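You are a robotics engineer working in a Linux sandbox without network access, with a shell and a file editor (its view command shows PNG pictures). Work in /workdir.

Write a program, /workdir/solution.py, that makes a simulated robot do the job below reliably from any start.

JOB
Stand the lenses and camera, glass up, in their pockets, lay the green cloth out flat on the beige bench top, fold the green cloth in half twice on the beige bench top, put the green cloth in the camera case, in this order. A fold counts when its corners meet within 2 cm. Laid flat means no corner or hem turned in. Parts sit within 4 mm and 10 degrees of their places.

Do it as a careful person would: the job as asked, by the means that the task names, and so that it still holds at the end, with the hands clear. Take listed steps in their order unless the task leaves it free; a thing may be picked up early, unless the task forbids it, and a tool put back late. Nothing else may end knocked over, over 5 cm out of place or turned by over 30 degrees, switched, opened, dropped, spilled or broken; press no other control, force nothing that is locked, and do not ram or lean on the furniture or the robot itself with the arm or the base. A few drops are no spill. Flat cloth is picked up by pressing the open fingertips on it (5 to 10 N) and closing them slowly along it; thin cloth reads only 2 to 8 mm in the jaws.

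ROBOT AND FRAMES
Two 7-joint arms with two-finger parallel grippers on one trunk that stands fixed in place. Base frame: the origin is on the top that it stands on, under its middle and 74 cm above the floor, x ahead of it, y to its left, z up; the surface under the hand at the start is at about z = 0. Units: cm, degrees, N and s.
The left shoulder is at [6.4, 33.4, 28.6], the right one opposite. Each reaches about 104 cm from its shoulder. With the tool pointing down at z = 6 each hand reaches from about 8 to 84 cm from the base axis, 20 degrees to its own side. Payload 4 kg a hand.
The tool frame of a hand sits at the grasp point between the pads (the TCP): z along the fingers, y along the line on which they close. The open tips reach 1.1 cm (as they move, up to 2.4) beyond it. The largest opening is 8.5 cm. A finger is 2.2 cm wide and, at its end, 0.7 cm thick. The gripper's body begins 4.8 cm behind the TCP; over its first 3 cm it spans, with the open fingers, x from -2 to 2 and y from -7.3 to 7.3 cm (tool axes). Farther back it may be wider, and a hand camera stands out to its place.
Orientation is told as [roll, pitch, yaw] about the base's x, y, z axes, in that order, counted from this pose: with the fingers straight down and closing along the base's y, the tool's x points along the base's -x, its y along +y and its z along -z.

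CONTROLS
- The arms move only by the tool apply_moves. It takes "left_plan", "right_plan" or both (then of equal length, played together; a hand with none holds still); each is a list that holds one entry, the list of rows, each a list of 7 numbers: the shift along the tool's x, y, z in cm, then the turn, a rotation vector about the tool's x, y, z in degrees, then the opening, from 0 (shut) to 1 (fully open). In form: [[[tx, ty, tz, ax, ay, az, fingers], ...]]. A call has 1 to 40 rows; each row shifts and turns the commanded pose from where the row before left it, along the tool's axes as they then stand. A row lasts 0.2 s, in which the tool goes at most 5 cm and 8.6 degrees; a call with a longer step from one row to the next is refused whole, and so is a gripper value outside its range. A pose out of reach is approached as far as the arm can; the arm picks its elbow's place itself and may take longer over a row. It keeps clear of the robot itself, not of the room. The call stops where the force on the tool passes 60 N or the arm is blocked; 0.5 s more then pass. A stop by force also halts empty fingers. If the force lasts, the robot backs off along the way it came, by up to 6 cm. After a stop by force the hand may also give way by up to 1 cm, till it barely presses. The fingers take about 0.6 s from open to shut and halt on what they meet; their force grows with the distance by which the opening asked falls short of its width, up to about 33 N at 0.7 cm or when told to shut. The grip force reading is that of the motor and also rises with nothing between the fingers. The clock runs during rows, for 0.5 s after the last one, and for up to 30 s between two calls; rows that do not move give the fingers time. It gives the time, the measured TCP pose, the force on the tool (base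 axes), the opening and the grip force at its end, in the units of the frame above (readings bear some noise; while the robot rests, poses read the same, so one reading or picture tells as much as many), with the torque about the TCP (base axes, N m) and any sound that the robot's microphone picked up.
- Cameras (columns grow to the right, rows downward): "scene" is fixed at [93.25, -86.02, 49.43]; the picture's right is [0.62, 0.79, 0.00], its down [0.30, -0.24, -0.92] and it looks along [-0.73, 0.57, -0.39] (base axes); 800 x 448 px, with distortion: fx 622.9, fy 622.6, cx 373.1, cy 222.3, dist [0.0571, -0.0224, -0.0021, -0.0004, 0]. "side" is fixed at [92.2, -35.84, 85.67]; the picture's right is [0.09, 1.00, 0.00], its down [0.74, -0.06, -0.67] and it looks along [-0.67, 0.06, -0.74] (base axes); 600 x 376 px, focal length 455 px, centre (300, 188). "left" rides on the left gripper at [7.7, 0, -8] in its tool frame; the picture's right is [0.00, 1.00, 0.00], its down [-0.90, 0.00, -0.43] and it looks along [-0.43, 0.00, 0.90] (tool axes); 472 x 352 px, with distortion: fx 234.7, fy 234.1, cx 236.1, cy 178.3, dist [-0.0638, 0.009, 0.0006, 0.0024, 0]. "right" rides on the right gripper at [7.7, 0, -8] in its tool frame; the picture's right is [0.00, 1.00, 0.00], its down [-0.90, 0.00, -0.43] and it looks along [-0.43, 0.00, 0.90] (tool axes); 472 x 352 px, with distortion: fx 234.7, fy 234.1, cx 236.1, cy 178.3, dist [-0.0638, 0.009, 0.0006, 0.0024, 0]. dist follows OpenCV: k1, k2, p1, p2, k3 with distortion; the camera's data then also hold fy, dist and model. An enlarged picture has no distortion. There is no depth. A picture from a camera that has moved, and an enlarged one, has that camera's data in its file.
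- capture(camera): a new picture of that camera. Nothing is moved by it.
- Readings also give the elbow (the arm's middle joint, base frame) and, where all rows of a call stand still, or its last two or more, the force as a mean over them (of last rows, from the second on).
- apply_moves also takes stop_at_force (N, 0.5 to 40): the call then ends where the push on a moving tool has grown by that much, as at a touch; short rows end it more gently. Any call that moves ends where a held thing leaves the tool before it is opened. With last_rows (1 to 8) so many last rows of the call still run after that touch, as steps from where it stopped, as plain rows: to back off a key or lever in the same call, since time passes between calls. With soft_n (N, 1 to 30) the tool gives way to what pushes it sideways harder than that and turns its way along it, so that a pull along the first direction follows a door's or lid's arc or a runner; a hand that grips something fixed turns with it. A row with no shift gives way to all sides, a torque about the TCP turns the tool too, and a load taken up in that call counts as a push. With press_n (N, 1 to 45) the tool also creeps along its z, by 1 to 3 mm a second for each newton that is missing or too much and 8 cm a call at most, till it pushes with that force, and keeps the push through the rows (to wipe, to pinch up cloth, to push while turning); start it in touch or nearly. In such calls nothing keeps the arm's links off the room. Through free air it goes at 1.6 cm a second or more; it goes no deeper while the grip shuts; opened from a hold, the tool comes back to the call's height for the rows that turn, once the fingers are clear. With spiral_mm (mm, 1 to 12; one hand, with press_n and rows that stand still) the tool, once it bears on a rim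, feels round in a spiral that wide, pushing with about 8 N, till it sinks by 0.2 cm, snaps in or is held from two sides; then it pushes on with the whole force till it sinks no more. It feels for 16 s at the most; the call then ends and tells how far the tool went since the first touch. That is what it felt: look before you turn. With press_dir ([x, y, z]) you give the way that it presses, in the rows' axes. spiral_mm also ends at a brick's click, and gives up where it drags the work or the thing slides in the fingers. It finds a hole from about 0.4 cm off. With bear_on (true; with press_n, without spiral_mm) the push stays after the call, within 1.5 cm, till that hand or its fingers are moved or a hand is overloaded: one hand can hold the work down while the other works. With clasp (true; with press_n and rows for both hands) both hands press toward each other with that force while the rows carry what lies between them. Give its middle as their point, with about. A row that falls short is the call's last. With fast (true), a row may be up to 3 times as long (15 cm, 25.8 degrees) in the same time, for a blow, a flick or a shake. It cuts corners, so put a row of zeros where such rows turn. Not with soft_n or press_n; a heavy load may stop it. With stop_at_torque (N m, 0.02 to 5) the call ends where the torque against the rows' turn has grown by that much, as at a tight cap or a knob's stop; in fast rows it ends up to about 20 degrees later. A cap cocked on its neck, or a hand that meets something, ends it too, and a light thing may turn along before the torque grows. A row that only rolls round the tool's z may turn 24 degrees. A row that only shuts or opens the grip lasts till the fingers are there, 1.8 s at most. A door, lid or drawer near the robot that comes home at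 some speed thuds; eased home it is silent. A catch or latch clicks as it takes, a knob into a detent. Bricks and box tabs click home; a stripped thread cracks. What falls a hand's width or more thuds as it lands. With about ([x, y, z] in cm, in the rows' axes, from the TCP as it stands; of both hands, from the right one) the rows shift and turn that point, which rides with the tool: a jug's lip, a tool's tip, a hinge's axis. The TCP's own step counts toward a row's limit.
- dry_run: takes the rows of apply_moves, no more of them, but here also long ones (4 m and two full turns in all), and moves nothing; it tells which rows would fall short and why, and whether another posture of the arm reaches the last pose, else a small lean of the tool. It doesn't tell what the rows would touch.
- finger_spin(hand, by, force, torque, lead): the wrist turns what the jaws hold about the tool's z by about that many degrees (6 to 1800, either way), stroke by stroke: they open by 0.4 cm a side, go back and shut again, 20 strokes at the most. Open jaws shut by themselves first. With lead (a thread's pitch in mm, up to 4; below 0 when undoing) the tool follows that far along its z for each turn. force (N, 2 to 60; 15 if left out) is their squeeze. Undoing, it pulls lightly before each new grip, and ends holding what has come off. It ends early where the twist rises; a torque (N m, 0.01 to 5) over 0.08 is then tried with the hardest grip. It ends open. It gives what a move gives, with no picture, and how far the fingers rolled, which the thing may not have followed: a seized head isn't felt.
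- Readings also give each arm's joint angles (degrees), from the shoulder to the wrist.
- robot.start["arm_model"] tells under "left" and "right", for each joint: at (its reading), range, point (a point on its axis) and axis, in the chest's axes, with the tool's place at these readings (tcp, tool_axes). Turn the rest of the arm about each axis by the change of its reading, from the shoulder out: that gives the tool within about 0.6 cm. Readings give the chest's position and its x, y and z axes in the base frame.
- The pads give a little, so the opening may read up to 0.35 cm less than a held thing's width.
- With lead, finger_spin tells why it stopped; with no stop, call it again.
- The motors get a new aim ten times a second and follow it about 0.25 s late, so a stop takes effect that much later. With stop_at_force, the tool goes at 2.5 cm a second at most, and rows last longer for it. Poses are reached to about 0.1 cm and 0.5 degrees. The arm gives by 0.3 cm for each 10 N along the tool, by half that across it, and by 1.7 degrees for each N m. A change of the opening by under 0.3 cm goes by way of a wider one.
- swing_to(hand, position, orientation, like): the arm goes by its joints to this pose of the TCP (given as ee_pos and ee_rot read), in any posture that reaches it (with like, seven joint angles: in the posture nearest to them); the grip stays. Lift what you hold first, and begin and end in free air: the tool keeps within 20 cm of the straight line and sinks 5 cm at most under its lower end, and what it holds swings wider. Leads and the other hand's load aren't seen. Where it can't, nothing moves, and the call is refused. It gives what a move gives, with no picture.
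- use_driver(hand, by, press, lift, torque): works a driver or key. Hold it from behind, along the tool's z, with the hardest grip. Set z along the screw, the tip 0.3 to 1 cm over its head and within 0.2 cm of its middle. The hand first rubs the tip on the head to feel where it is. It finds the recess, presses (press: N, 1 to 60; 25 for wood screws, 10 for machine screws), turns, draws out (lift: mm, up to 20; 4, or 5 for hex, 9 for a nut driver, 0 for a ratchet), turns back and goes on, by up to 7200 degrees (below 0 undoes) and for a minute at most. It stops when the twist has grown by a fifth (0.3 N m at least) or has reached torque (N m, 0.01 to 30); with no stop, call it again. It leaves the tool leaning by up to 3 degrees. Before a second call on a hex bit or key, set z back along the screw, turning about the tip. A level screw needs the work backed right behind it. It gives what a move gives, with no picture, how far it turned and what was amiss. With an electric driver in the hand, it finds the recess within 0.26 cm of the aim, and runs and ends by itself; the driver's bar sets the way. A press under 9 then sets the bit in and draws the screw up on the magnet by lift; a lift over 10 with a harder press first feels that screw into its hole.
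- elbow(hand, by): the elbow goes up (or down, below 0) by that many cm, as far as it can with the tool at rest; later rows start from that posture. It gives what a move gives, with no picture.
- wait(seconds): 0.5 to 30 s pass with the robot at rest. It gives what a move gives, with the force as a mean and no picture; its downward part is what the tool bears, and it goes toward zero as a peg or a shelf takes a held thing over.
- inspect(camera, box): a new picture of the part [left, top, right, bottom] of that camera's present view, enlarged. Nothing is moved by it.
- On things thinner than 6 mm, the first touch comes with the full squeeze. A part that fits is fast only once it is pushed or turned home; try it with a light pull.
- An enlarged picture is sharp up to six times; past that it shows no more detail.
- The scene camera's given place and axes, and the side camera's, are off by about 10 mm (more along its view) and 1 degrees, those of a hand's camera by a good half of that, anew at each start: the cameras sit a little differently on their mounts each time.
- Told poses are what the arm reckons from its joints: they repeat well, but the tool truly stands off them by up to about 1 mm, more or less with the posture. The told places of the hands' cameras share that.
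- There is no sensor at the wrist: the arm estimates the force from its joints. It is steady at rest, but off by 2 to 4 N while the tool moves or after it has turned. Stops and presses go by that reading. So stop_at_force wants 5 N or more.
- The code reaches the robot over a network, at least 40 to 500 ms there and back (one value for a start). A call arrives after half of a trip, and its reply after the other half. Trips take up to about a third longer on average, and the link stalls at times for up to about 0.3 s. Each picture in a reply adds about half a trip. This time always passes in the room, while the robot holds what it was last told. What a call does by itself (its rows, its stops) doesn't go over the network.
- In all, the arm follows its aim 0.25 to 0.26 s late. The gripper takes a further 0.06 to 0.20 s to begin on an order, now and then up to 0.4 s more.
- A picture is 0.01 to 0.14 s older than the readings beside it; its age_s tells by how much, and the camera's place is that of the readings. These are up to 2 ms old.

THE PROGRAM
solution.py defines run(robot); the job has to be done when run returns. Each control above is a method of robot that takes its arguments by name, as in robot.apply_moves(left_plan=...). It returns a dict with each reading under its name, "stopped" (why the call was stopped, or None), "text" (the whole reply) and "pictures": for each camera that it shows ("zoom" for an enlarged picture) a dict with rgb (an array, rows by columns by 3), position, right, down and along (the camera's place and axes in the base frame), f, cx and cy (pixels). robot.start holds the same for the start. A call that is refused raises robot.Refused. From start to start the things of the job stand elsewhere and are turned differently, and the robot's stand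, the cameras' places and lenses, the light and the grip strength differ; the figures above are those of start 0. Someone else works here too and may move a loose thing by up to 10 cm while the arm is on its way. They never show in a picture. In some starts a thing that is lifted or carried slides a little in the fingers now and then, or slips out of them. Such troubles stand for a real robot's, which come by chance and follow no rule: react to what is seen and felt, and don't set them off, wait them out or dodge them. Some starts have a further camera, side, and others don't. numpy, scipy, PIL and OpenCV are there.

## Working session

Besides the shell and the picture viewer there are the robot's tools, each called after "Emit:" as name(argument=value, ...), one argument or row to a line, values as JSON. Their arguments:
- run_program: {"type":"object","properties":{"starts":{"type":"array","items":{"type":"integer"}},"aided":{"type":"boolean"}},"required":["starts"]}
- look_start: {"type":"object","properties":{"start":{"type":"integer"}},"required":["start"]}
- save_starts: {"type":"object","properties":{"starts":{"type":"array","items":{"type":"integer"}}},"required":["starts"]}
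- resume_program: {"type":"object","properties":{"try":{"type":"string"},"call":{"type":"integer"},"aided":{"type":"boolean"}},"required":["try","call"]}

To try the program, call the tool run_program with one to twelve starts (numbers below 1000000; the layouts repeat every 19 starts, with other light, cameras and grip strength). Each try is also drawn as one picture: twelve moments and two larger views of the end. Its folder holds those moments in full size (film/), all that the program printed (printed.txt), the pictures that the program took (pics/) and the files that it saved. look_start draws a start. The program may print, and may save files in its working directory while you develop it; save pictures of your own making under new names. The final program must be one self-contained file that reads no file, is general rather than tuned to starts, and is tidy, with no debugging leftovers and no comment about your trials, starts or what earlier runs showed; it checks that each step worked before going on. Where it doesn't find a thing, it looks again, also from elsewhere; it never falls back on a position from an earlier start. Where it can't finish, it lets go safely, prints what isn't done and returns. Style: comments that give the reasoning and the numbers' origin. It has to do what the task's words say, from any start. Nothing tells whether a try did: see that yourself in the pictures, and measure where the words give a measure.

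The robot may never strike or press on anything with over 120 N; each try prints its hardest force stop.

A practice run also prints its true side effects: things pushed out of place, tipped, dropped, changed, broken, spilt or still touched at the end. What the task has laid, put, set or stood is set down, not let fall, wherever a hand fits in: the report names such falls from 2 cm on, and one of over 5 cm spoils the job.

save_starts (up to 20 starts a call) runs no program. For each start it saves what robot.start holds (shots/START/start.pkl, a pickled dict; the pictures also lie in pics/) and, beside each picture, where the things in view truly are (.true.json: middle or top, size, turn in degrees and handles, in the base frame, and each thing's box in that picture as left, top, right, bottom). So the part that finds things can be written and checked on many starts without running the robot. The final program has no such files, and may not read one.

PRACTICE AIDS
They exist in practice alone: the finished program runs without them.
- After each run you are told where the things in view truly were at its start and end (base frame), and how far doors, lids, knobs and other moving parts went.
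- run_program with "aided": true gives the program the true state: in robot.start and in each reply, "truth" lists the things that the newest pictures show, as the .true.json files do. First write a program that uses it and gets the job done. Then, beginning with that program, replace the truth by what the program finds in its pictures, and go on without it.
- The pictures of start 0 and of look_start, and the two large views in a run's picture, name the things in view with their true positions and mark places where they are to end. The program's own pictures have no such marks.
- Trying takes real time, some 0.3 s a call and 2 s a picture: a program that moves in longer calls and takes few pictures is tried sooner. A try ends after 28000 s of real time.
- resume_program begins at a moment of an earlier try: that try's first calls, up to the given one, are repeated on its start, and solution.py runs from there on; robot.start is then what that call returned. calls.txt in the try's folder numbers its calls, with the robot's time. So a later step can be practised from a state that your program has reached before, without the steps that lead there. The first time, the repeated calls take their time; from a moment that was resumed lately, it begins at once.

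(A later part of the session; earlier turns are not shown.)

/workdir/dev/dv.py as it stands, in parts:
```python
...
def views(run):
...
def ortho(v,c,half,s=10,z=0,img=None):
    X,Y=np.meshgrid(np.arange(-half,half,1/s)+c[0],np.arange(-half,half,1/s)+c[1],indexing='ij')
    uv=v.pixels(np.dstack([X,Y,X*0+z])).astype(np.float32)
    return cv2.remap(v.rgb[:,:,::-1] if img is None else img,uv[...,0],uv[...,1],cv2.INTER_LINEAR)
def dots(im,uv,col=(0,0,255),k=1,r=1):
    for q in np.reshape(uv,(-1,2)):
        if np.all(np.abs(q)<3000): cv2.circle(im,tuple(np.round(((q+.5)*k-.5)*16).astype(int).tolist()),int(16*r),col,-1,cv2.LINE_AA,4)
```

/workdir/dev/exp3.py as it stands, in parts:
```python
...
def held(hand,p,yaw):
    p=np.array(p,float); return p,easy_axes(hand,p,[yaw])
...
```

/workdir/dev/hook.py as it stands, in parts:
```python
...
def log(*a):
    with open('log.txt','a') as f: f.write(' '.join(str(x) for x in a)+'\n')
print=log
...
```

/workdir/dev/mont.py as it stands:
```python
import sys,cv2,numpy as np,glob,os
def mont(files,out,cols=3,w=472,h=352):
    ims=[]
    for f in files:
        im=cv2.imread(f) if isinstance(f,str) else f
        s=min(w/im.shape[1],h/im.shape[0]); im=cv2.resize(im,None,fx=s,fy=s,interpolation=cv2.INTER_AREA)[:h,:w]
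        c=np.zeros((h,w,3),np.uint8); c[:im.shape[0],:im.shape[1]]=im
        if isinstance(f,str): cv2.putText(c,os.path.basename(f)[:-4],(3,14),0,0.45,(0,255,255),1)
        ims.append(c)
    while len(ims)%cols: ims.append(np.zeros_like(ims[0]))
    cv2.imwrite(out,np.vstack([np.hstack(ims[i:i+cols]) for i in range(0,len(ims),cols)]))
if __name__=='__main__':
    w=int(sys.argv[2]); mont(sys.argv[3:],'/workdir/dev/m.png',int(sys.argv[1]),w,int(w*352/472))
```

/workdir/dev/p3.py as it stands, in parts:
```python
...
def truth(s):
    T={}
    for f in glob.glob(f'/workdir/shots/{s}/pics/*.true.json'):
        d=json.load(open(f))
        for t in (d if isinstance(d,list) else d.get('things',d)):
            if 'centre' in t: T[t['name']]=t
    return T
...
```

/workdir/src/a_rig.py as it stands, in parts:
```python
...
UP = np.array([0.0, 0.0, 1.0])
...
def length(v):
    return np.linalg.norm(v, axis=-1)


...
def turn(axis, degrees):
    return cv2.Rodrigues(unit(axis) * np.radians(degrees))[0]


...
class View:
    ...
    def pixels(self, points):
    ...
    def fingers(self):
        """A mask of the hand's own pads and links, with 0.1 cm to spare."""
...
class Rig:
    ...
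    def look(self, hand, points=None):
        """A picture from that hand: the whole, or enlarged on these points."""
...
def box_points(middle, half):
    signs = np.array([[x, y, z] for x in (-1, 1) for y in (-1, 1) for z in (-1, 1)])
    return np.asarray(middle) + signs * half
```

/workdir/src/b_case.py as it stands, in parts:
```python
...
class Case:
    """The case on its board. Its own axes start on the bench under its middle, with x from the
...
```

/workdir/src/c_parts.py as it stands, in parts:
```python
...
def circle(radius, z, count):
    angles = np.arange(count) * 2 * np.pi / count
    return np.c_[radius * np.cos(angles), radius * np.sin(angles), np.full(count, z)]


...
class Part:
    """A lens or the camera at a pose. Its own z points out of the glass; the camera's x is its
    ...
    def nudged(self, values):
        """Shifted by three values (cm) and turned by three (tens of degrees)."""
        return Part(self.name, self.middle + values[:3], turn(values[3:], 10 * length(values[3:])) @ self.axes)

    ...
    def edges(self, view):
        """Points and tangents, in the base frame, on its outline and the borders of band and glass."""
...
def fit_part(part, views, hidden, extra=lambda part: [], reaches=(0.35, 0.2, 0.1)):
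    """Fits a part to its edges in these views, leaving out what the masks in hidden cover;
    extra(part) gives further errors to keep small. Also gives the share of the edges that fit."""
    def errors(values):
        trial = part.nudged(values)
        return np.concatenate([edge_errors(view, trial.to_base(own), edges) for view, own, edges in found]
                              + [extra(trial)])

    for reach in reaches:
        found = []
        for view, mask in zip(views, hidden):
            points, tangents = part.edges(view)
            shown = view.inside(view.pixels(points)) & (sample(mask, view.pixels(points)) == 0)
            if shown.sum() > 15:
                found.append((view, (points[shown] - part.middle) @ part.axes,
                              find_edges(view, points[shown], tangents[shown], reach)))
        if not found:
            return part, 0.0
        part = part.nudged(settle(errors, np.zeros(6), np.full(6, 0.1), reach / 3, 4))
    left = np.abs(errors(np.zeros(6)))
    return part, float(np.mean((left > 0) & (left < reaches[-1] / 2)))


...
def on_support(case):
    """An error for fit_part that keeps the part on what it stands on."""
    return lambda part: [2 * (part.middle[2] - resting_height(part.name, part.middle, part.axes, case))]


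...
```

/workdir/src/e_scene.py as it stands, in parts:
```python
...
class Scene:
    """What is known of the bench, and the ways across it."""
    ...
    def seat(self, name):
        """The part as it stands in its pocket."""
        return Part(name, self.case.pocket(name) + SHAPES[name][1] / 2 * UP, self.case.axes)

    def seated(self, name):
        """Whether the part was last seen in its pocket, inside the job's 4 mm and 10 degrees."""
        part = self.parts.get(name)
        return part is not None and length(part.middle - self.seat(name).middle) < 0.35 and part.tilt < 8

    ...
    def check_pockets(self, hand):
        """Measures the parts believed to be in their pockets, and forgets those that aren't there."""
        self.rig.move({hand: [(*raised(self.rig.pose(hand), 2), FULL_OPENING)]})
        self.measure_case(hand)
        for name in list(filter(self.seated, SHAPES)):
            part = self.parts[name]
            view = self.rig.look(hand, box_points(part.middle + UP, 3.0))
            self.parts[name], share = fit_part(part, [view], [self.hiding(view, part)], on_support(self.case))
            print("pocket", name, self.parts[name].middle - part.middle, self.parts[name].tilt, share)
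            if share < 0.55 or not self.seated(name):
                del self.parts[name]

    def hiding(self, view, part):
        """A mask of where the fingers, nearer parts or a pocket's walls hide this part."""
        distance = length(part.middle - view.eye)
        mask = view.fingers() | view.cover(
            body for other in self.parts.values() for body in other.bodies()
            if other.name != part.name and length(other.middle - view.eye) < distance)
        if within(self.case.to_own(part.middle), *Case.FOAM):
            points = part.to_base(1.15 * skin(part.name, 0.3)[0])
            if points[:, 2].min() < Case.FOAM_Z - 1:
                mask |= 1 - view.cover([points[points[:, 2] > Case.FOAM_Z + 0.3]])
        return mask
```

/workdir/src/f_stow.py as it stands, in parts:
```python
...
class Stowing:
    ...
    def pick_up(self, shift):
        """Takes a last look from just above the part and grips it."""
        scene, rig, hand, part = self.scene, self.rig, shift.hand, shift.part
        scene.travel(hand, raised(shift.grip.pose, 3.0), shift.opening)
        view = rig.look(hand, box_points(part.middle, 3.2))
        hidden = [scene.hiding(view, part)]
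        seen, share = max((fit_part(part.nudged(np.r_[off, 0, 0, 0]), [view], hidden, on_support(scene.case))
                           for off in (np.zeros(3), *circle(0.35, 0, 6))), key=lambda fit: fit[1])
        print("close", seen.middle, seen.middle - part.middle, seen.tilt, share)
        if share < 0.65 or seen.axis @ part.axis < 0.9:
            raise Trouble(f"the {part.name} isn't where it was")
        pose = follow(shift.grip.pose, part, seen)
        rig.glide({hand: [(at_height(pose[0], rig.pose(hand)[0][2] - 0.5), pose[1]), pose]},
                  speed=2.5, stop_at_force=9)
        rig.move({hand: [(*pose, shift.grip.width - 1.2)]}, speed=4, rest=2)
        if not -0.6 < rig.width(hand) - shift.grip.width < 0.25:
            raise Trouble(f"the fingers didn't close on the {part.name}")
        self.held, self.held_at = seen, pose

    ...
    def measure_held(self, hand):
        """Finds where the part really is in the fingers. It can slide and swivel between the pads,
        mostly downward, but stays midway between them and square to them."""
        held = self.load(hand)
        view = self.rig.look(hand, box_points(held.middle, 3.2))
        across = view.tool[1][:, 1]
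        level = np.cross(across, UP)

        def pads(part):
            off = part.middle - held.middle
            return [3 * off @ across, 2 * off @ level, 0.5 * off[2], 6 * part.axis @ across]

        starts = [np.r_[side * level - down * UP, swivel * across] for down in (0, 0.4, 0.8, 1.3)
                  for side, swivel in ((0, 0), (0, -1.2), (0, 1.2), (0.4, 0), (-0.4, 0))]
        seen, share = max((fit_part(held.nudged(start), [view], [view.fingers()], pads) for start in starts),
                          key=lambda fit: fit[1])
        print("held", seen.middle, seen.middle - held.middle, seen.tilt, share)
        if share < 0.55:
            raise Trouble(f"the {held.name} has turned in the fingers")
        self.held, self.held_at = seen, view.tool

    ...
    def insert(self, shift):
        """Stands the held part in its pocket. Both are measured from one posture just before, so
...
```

View /workdir/dev/m.png

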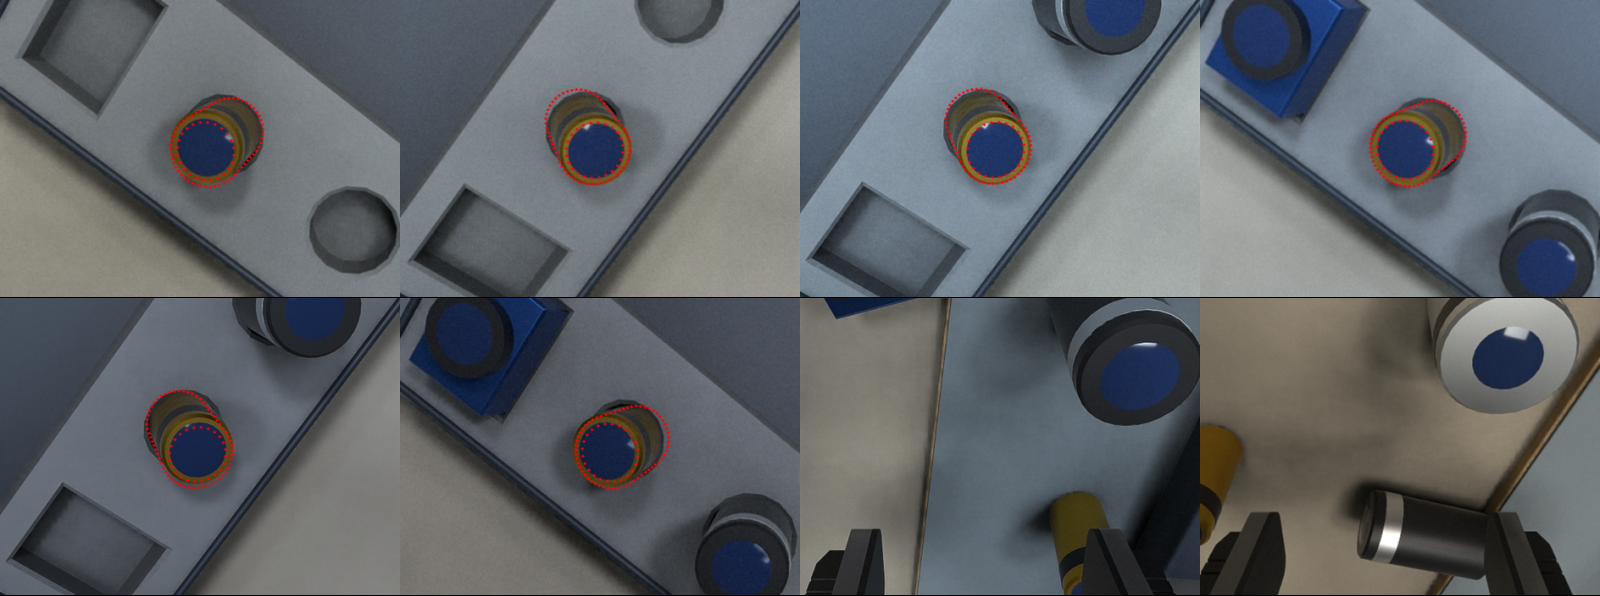

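```bash
cd /workdir && python3 - <<'EOF'
def sub(f,a,b):
    s=open(f).read(); assert s.count(a)==1,(f,a,s.count(a)); open(f,'w').write(s.replace(a,b))
sub('src/c_parts.py','''    left = np.abs(errors(np.zeros(6)))
    return part, float(np.mean((left > 0) & (left < reaches[-1] / 2)))
''','''    weights = np.concatenate([edges[2] for _, _, edges in found])
    left = np.abs(errors(np.zeros(6)))[:len(weights)]
    return part, float(np.mean((weights > 0.2) & (left < weights * reaches[-1] / 2)))


def refit_part(part, view, hidden, extra, nudges, reaches=(0.35, 0.2, 0.1)):
    """The best of the fits in one view that start from the part nudged in these ways."""
    return max((fit_part(part.nudged(nudge), [view], [hidden], extra, reaches) for nudge in nudges),
               key=lambda fit: fit[1])


def all_round(radius):
    """Nudges: none, and six level ones."""
    return np.pad(circle(radius, 0, 6), ((1, 0), (0, 3)))
''')
sub('src/f_stow.py','''        hidden = [scene.hiding(view, part)]
        seen, share = max((fit_part(part.nudged(np.r_[off, 0, 0, 0]), [view], hidden, on_support(scene.case))
                           for off in (np.zeros(3), *circle(0.35, 0, 6))), key=lambda fit: fit[1])
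''','''        seen, share = refit_part(part, view, scene.hiding(view, part), on_support(scene.case), all_round(0.35))
''')
sub('src/f_stow.py','''        seen, share = max((fit_part(held.nudged(start), [view], [view.fingers()], pads) for start in starts),
                          key=lambda fit: fit[1])
''','''        seen, share = refit_part(held, view, view.fingers(), pads, starts)
''')
s=open('src/e_scene.py').read(); i=s.index('            part = self.parts[name]\n            view = self.rig.look'); j=s.index('    def hiding(')
s=s[:i]+'''            seat = self.seat(name)
            view = self.rig.look(hand, box_points(seat.middle + UP, 3.0))
            # Held upright and at the seat's height, one that leans or stands high shows off to one side.
            self.parts[name], share = refit_part(
                seat, view, self.hiding(view, seat),
                lambda part: 10 * np.r_[part.middle[2] - seat.middle[2], 2 * part.axis[:2]],
                all_round(0.15), (0.15, 0.12))
            print("pocket", name, self.parts[name].middle - seat.middle, self.parts[name].tilt, share)
            if share < 0.55 or not self.seated(name):
                del self.parts[name]

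'''+s[j:]
open('src/e_scene.py','w').write(s)
EOF
cat > dev/q4.py <<'EOF'
import sys,re; sys.path.insert(0,'dev')
from dv import *
R=collections.defaultdict(list)
for s in map(int,sys.argv[1:]):
    V=views(f'010_start{s}'); L=open(f'runs/010_start{s}/log.txt').read().split('\n')
    sc=Scene(None)
    for i,l in enumerate(L):
        m=re.match(r'(case near|case|calibrated \w+) \[(.*?)\]',l)
        if m: sc.case=Case(*map(float,m[2].split()))
        if l.startswith('shift'): name=' '.join(l.split()[1:3])
        if l.startswith('pocket'):
            n=' '.join(l.split()[1:3]); v=V[int(L[i-1].split()[1])]; seat=sc.seat(n)
            for tag,se in (('pocket '+n,seat),('pocket-off',seat.nudged(np.array([.7,.3,0,0,0,0])))):
                p,sh=refit_part(se,v,sc.hiding(v,se),lambda part: 10*np.r_[part.middle[2]-se.middle[2],2*part.axis[:2]],all_round(.15),(.15,.12))
                R[tag].append((sh,length(p.middle-se.middle),p.tilt))
        if l.startswith(('close','held')):
            v=V[int(L[i-1].split()[1])]; mid=np.array(re.findall(r'\[(.*?)\]',l)[0].split(),float); t=v.truth[name]
            if t['tilt']>3: continue
            p0=Part(name,mid,turn(UP,t['yaw']+90)); ex=on_support(sc.case) if l[0]=='c' else lambda p:[]
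            p,sh=refit_part(p0,v,v.fingers(),ex,all_round(.35)); R[l[:5]+name+('' if length(mid-t['centre'])<1 else ' GONE')].append((sh,length(p.middle-t['centre']),p.tilt))
            p,sh=refit_part(p0.nudged(np.array([1.2,1.2,0,0,0,0])),v,v.fingers(),ex,all_round(.35)); R[l[:5]+'off'].append((sh,length(p.middle-t['centre']),p.tilt))
for k,v in sorted(R.items()): v=np.array(v); print(k,len(v),'min',v.min(0),'med',np.median(v,0),'max',v.max(0))
EOF
export OMP_NUM_THREADS=1; (python3 dev/q4.py 13 22 23 25 26 27 > /tmp/a.txt &  python3 dev/q4.py 28 29 31 33 34 37 > /tmp/b.txt; wait); cat /tmp/a.txt /tmp/b.txt
```

```text
closeblack lens 6 min [0.94 0.04 0.06] med [0.98 0.15 0.2 ] max [0.99 0.3  0.28]
closeblack lens GONE 1 min [0.22 5.26 8.1 ] med [0.22 5.26 8.1 ] max [0.22 5.26 8.1 ]
closeblue camera 6 min [0.91 0.03 0.5 ] med [0.93 0.08 0.74] max [0.96 0.14 1.49]
closegold lens 6 min [0.93 0.04 0.12] med [0.98 0.09 0.19] max [1.   0.23 0.4 ]
closeoff 22 min [0.13 1.03 2.02] med [0.3  1.74 5.42] max [ 0.57  4.82 13.04]
closesilver lens 3 min [0.96 0.06 0.01] med [0.97 0.07 0.28] max [0.98 0.11 0.31]
held black lens 7 min [0.9  0.14 0.16] med [0.96 0.22 1.03] max [0.99 0.31 5.41]
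held blue camera 8 min [0.75 0.04 0.18] med [0.94 0.1  0.6 ] max [0.98 0.2  5.66]
held gold lens 8 min [0.84 0.14 0.08] med [0.92 0.2  0.55] max [1.   0.25 1.29]
held off 29 min [0.25 1.01 1.34] med [0.49 1.67 5.82] max [ 0.78  2.19 20.25]
held silver lens 6 min [0.97 0.1  0.26] med [0.99 0.19 0.31] max [0.99 0.26 0.74]
pocket black lens 17 min [0.93 0.   0.01] med [0.96 0.05 0.02] max [0.99 0.1  0.04]
pocket blue camera 9 min [0.88 0.03 0.01] med [0.95 0.06 0.03] max [0.96 0.08 0.77]
pocket gold lens 10 min [0.93 0.03 0.  ] med [0.95 0.07 0.01] max [0.99 0.09 0.02]
pocket silver lens 25 min [0.85 0.02 0.  ] med [0.9  0.08 0.02] max [0.96 0.15 0.05]
pocket-off 61 min [0.26 0.06 0.  ] med [0.39 0.19 0.01] max [0.69 0.32 0.06]
closeblack lens 6 min [0.97 0.04 0.05] med [0.98 0.08 0.13] max [0.99 0.16 0.31]
closeblack lens GONE 1 min [0.11 7.88 1.75] med [0.11 7.88 1.75] max [0.11 7.88 1.75]
closeblue camera 3 min [0.95 0.06 0.49] med [0.95 0.08 0.63] max [0.97 0.18 0.71]
closegold lens 6 min [0.89 0.04 0.13] med [0.92 0.06 0.38] max [0.99 0.19 0.54]
closeoff 22 min [0.1  0.98 1.21] med [0.34 1.62 7.03] max [ 0.52  5.84 13.7 ]
closesilver lens 5 min [0.95 0.07 0.13] med [0.96 0.13 0.16] max [1.   0.24 0.3 ]
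closesilver lens GONE 1 min [ 0.35  5.2  13.64] med [ 0.35  5.2  13.64] max [ 0.35  5.2  13.64]
held black lens 9 min [0.93 0.1  0.09] med [0.97 0.19 0.74] max [1.   0.27 4.57]
held blue camera 6 min [0.84 0.06 0.35] med [0.92 0.11 0.94] max [0.96 0.28 3.5 ]
held gold lens 6 min [0.82 0.14 0.4 ] med [0.88 0.23 0.7 ] max [0.98 0.34 3.42]
held off 28 min [0.2  1.01 0.63] med [0.51 1.77 6.  ] max [ 0.7   2.56 22.11]
held silver lens 7 min [0.96 0.16 0.12] med [0.99 0.2  0.35] max [1.   0.37 2.25]
pocket black lens 13 min [0.92 0.01 0.  ] med [0.96 0.05 0.02] max [0.97 0.12 0.04]
pocket blue camera 8 min [0.9  0.01 0.02] med [0.96 0.04 0.04] max [0.99 0.1  0.89]
pocket gold lens 15 min [0.9  0.01 0.01] med [0.94 0.04 0.01] max [0.99 0.1  0.03]
pocket silver lens 24 min [0.85 0.04 0.01] med [0.89 0.09 0.02] max [0.95 0.12 0.04]
pocket-off 60 min [0.25 0.02 0.  ] med [0.39 0.16 0.01] max [0.63 0.31 0.03]
```

```bash
cd /workdir && sed -i 's/if share < 0.55 or not self.seated/if share < 0.72 or not self.seated/' src/e_scene.py && sed -i 's/if share < 0.55:/if share < 0.6:/' src/f_stow.py; cat dev/t5.py; for s in 0 1 3 2 4 7 5 6 8 10 11 9; do echo "$s $(grep -h VARIANT runs/008_start$s/log.txt) $(grep -h SURVEY runs/008_start$s/log.txt | awk '{printf "%s ",$2}')"; done; python3 dev/t5.py 008 0 3 2 4 7 5
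```

```text
from dv import *
import re
ims=[]
for s in map(int,sys.argv[2:]):
    V=views(f'{sys.argv[1]}_start{s}'); L=open(f'/workdir/runs/{sys.argv[1]}_start{s}/log.txt').read().split('\n'); got={}
    for l in L:
        m=re.match(r'\s+view (\d+)',l)
        if m: n=int(m[1])
        if l.startswith('SURVEY'): got[l.split()[1]]=n
        if l.startswith('END'): got['end']=n
    for k,half in (('rough',21),('flat',21),('fold1',20),('fold2',13),('end',15)):
        if k not in got: ims.append(np.zeros((9,9,3),np.uint8)); continue
        v=V[got[k]]; t=v.truth['green cloth']; c=t['centre']; sc=150/half; im=ortho(v,c,half,sc); im=np.clip(im*(200/np.percentile(im,90)),0,255).astype(np.uint8)
        for q in t['own_corners']: dots(im,[(q[1]-c[1]+half)*sc,(q[0]-c[0]+half)*sc],r=1.5)
        cv2.putText(im,f'{s} {k}',(3,12),0,0.45,(0,0,0),1); ims.append(im)
mont(ims,'/workdir/dev/m.png',5,300,300)
0 VARIANT bite 1.6 h 1.0 fold2 a rough flat fold1 fold2 
1 VARIANT bite 2.3 h 2.5 fold2 a 
3 VARIANT bite 3.0 h 1.0 fold2 a rough flat fold1 fold2 
2 VARIANT bite 2.3 h 2.5 fold2 c 
4 VARIANT bite 3.0 h 1.0 fold2 c rough flat fold1 fold2 
7 VARIANT bite 1.6 h 2.5 fold2 c rough flat fold1 fold2 
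5 VARIANT bite 3.0 h 1.0 fold2 d rough flat fold1 fold2 
6 VARIANT bite 1.6 h 2.5 fold2 d rough rough flat fold1 fold2 
8 VARIANT bite 2.3 h 1.0 fold2 d 
10 VARIANT bite 1.6 h 2.5 fold2 e rough 
11 VARIANT bite 2.3 h 1.0 fold2 e rough flat fold1 fold2 
9 VARIANT bite 3.0 h 2.5 fold2 e 
```

View /workdir/dev/m.png

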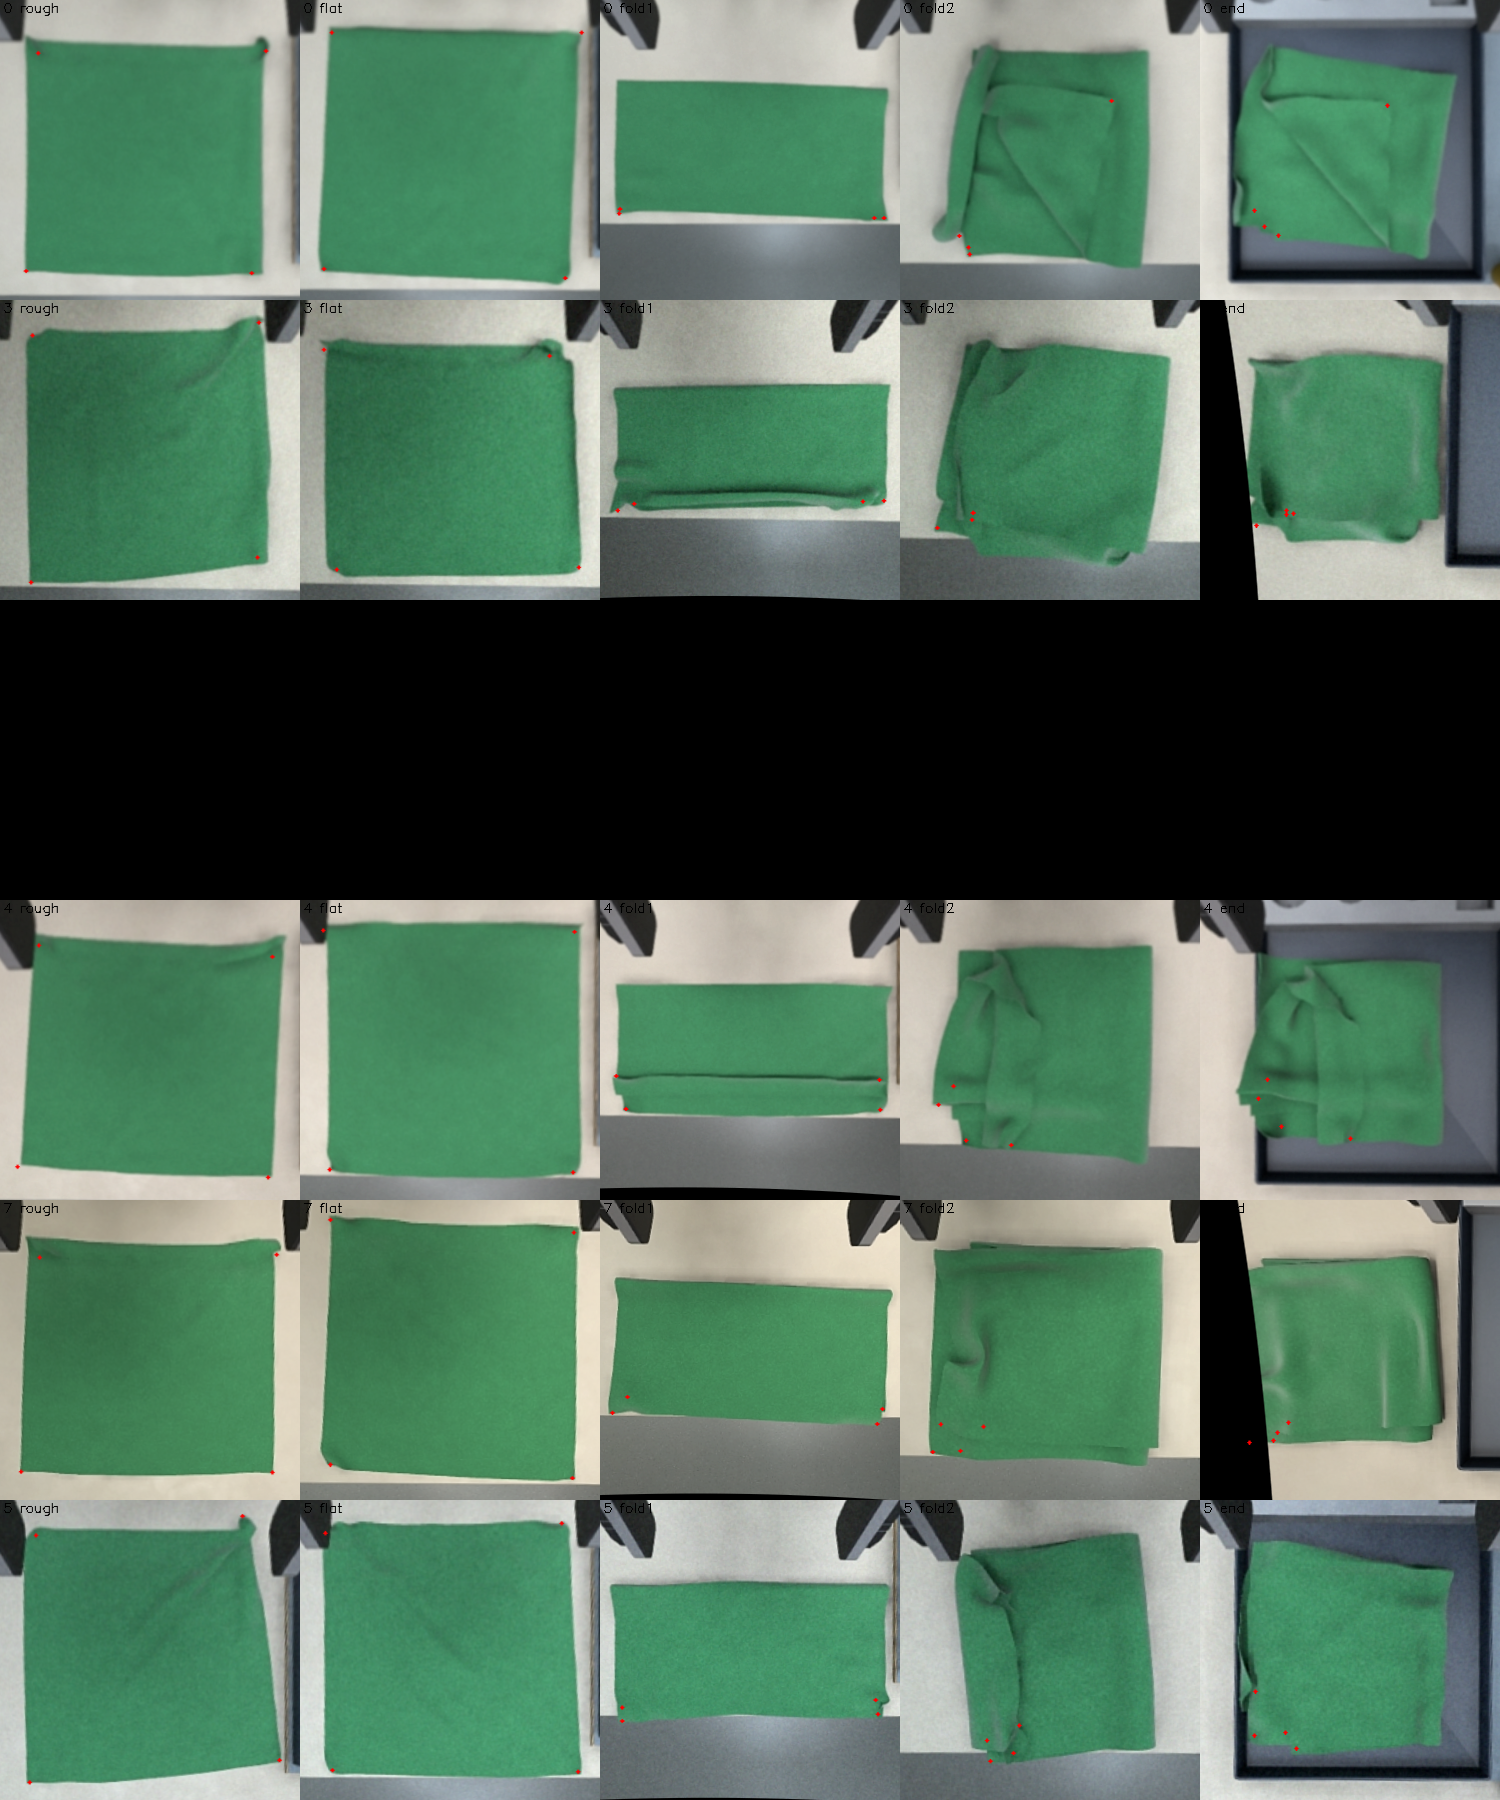

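```bash
cd /workdir
cat > dev/t8.py <<'EOF'
from dv import *
import re
ims=[]
for s in map(int,sys.argv[2:]):
    V=views(f'{sys.argv[1]}_start{s}'); L=open(f'/workdir/runs/{sys.argv[1]}_start{s}/log.txt').read().split('\n'); got=[]; info=[]
    for i,l in enumerate(L):
        m=re.match(r'\s+view (\d+)',l)
        if m: n=int(m[1])
        if l.startswith('tips [(') and L[i+1].startswith('pinch'): got.append((n,L[i+1].split()[1],np.array(re.findall(r'\[(.*?)\]',L[i+1])[0].split(),float)))
        if l.startswith(('low','span')): info.append(l.split()[-2][0]+l.split()[-1][:4])
        if l.startswith('PINCH') and 'MISS' in l and len(got)<=3: got.pop()
    print(s,info)
    for k in range(3):
        if k>=len(got): ims.append(np.zeros((9,9,3),np.uint8)); continue
        n,h,e=got[k]; half=(15,24,24)[k]
        v=V[n]; t=v.truth['green cloth']; c=t['centre']; sc=125/half; im=ortho(v,c,half,sc); im=np.clip(im*(200/np.percentile(im,90)),0,255).astype(np.uint8)
        for q in t['own_corners']: dots(im,[(q[1]-c[1]+half)*sc,(q[0]-c[0]+half)*sc],r=2)
        cv2.circle(im,(int((e[1]-c[1]+half)*sc),int((e[0]-c[0]+half)*sc)),7,(255,0,0),1)
        cv2.putText(im,f'{s} {h}',(3,12),0,0.45,(0,0,255),1); ims.append(im)
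mont(ims,'/workdir/dev/m.png',6,250,250)
EOF
python3 dev/t8.py 008 0 1 2 3 4 5 6 7 8 9 10 11
```

```text
0 ['h34.9', 's26.0', 's31.2', 's31.5']
1 ['h37.9', 's31.0', 's16.6']
2 ['h38.5']
3 ['h43.7', 's34.8', 's29.0', 's30.7']
4 ['h41.9', 's36.3', 's30.5', 's31.9']
5 ['h38.7', 's36.0', 's27.1', 's30.5']
6 ['h39.4', 's32.5', 's27.4', 's30.7', 'h42.4', 's39.8', 's28.5', 's29.1']
7 ['h43.5', 's38.0', 's30.1', 's32.1']
8 ['h38.7', 's30.5', 's17.2']
9 ['h40.4', 's30.9', 's8.11']
10 ['h39.0', 's29.6', 's17.3', 's26.1', 'h45.9', 's41.7', 's32.7']
11 ['h38.9', 's35.3', 's28.1', 's32.0']
```

View /workdir/dev/m.png

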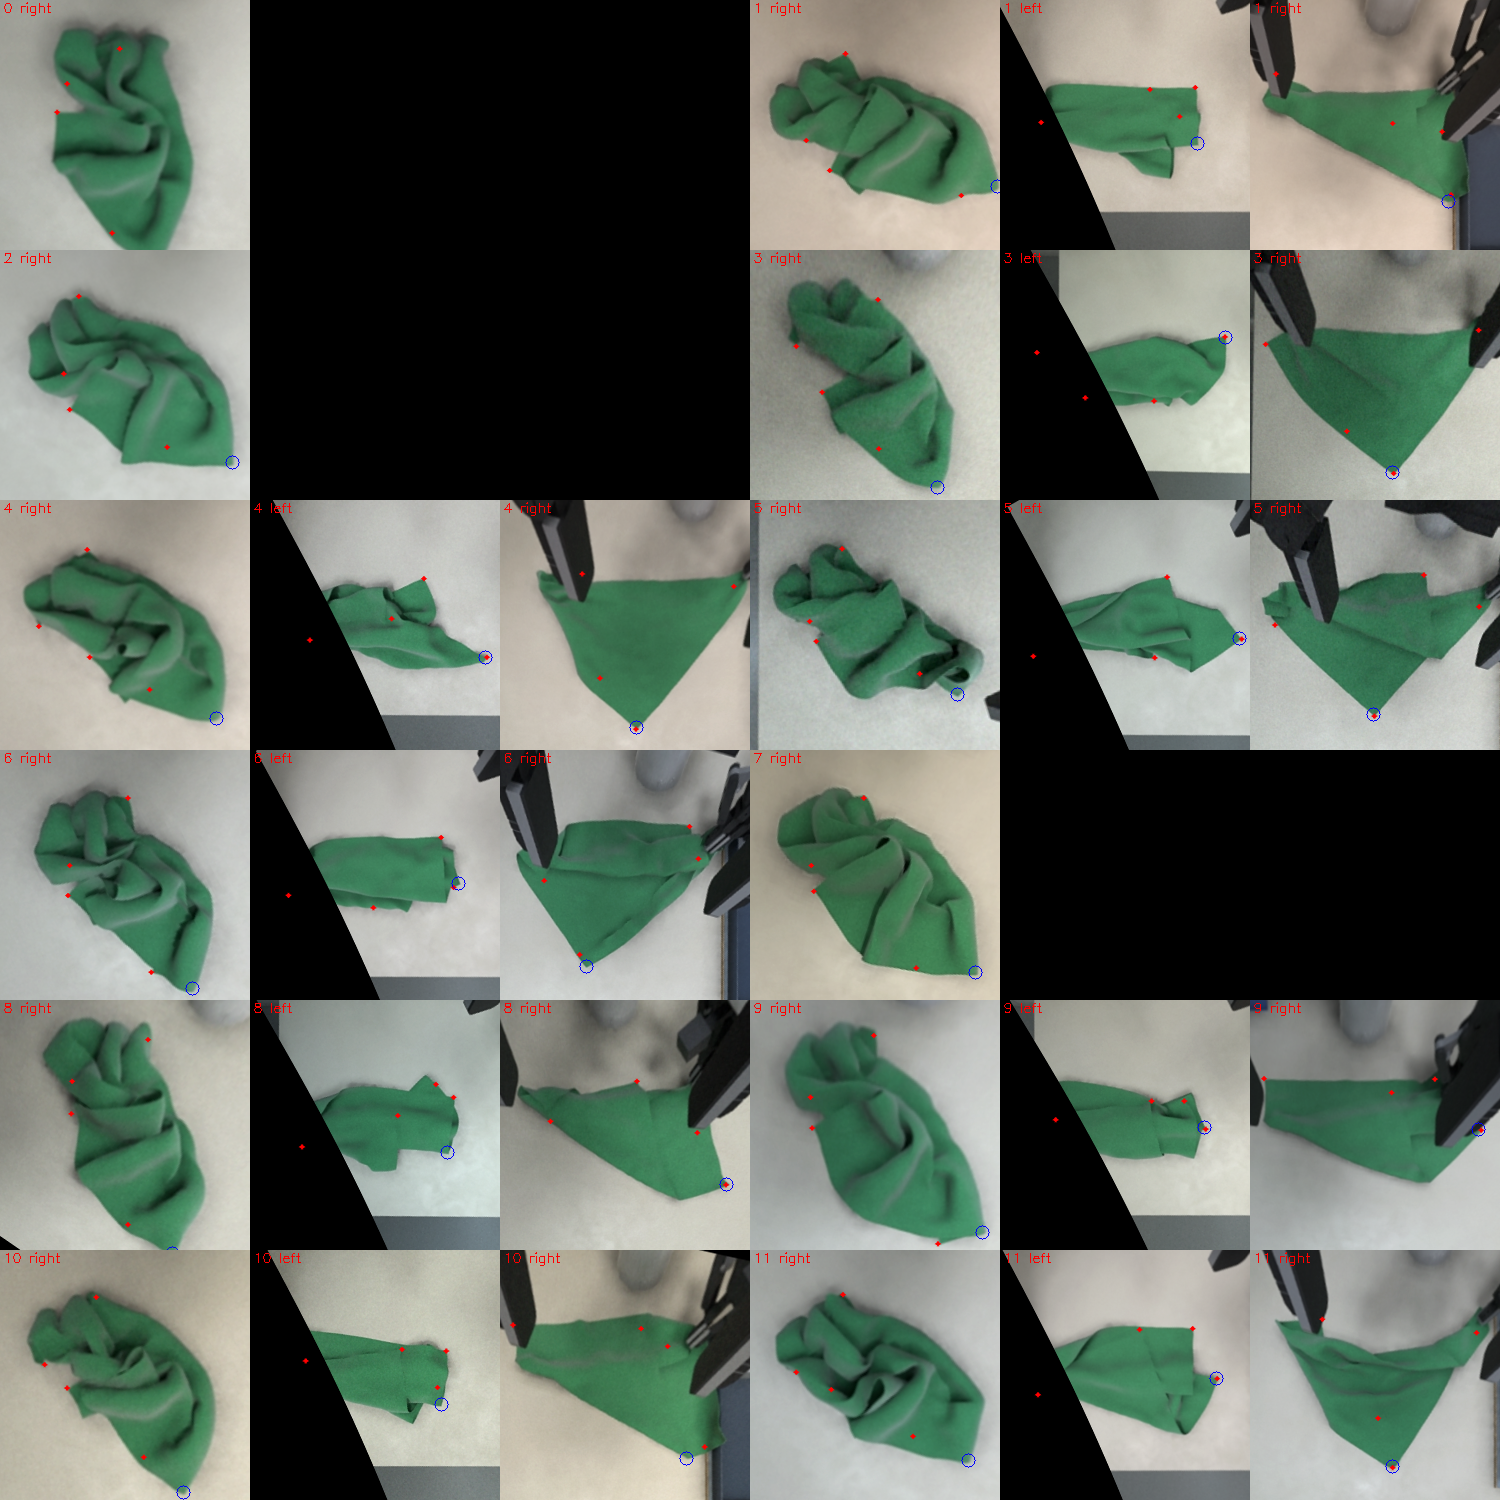

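```bash
cd /workdir && for s in 0 1 2 3 4 5 6 7 8 9 10 11; do echo -n "$s "; grep -B1 -m1 '^low' runs/008_start$s/log.txt | tr '\n' ' ' | cut -c1-200; echo; done; cat > dev/t9.py <<'EOF'
from dv import *
import re
ims=[]
for s in range(12):
    V=views(f'008_start{s}'); L=open(f'/workdir/runs/008_start{s}/log.txt').read().split('\n')
    for i,l in enumerate(L):
        m=re.match(r'\s+view (\d+)',l)
        if m: n=int(m[1])
        if l.startswith('low'): break
    v=V[n]; im=v.rgb[:,:,::-1].copy(); dots(im,v.pixels(v.truth['green cloth']['own_corners']),r=3); ims.append(im)
mont(ims[:12],'/workdir/dev/m.png',4,360,268)
EOF
python3 dev/t9.py
```

```text
0 CLOTH [[40.8, -32.4, 4.5], [27.6, -29.3, 15.9], [40.0, -21.0, 42.8], [40.5, -28.5, 19.9]] 47.2 0.1  low [ 40.57 -25.41  11.1 ] hang 34.90458591391482 

1 CLOTH [[40.1, -32.9, 2.5], [34.3, -27.6, 12.1], [41.0, -25.1, 43.9], [34.4, -26.5, 21.4]] 47.0 0.09  low [ 42.99 -25.58   8.07] hang 37.93228600665123 

2 CLOTH [[42.9, -31.9, 4.3], [35.0, -27.7, 11.5], [39.3, -23.6, 39.5], [33.2, -24.5, 24.8]] 47.1 0.1  low [ 40.9  -25.32   7.44] hang 38.56010647280813 

3 CLOTH [[33.6, -16.4, 5.3], [45.0, -19.4, 13.7], [34.9, -20.5, 39.6], [34.8, -20.1, 23.2]] 47.3 0.08  low [ 36.76 -18.77   2.22] hang 43.77946953095513 

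4 CLOTH [[45.2, -24.4, 4.9], [30.3, -29.2, 11.9], [43.1, -22.9, 41.6], [42.8, -23.1, 24.8]] 47.0 0.09  low [ 45.26 -25.99   4.05] hang 41.953062993177326 

5 CLOTH [[35.8, -26.7, 4.8], [28.9, -23.6, 19.8], [42.1, -24.7, 46.4], [40.8, -25.4, 17.4]] 48.0 0.11  low [ 36.14 -24.85   7.26] hang 38.73802547740219 

6 CLOTH [[40.8, -34.5, 3.0], [31.0, -29.4, 12.9], [41.6, -23.9, 44.0], [42.1, -30.6, 20.7]] 46.8 0.1  low [ 38.02 -25.04   6.51] hang 39.48570850036786 

7 CLOTH [[44.5, -18.7, 2.4], [29.9, -13.8, 12.8], [43.7, -18.8, 43.6], [32.0, -17.3, 22.4]] 47.0 0.11  low [ 43.92 -19.89   2.41] hang 43.58985225363489 

8 CLOTH [[34.3, -23.6, 3.6], [34.5, -16.5, 11.5], [43.8, -17.9, 41.5], [36.7, -14.3, 23.2]] 47.1 0.09  low [ 34.82 -18.53   7.2 ] hang 38.795750235270425 

9 CLOTH [[40.8, -26.5, 2.8], [34.6, -20.0, 11.8], [38.9, -18.0, 41.4], [33.5, -19.3, 21.5]] 46.8 0.09  low [ 41.   -19.45   5.56] hang 40.44283971601991 

10 CLOTH [[42.5, -34.0, 3.6], [35.2, -27.6, 11.7], [37.6, -24.2, 41.7], [35.0, -27.2, 21.4]] 46.7 0.1  low [ 41.71 -25.46   6.95] hang 39.05202815857858 

11 CLOTH [[44.3, -29.5, 2.4], [29.7, -28.9, 12.2], [42.7, -24.0, 42.3], [31.0, -21.9, 22.3]] 46.6 0.11  low [ 43.63 -25.6    7.07] hang 38.92587508397218 
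```

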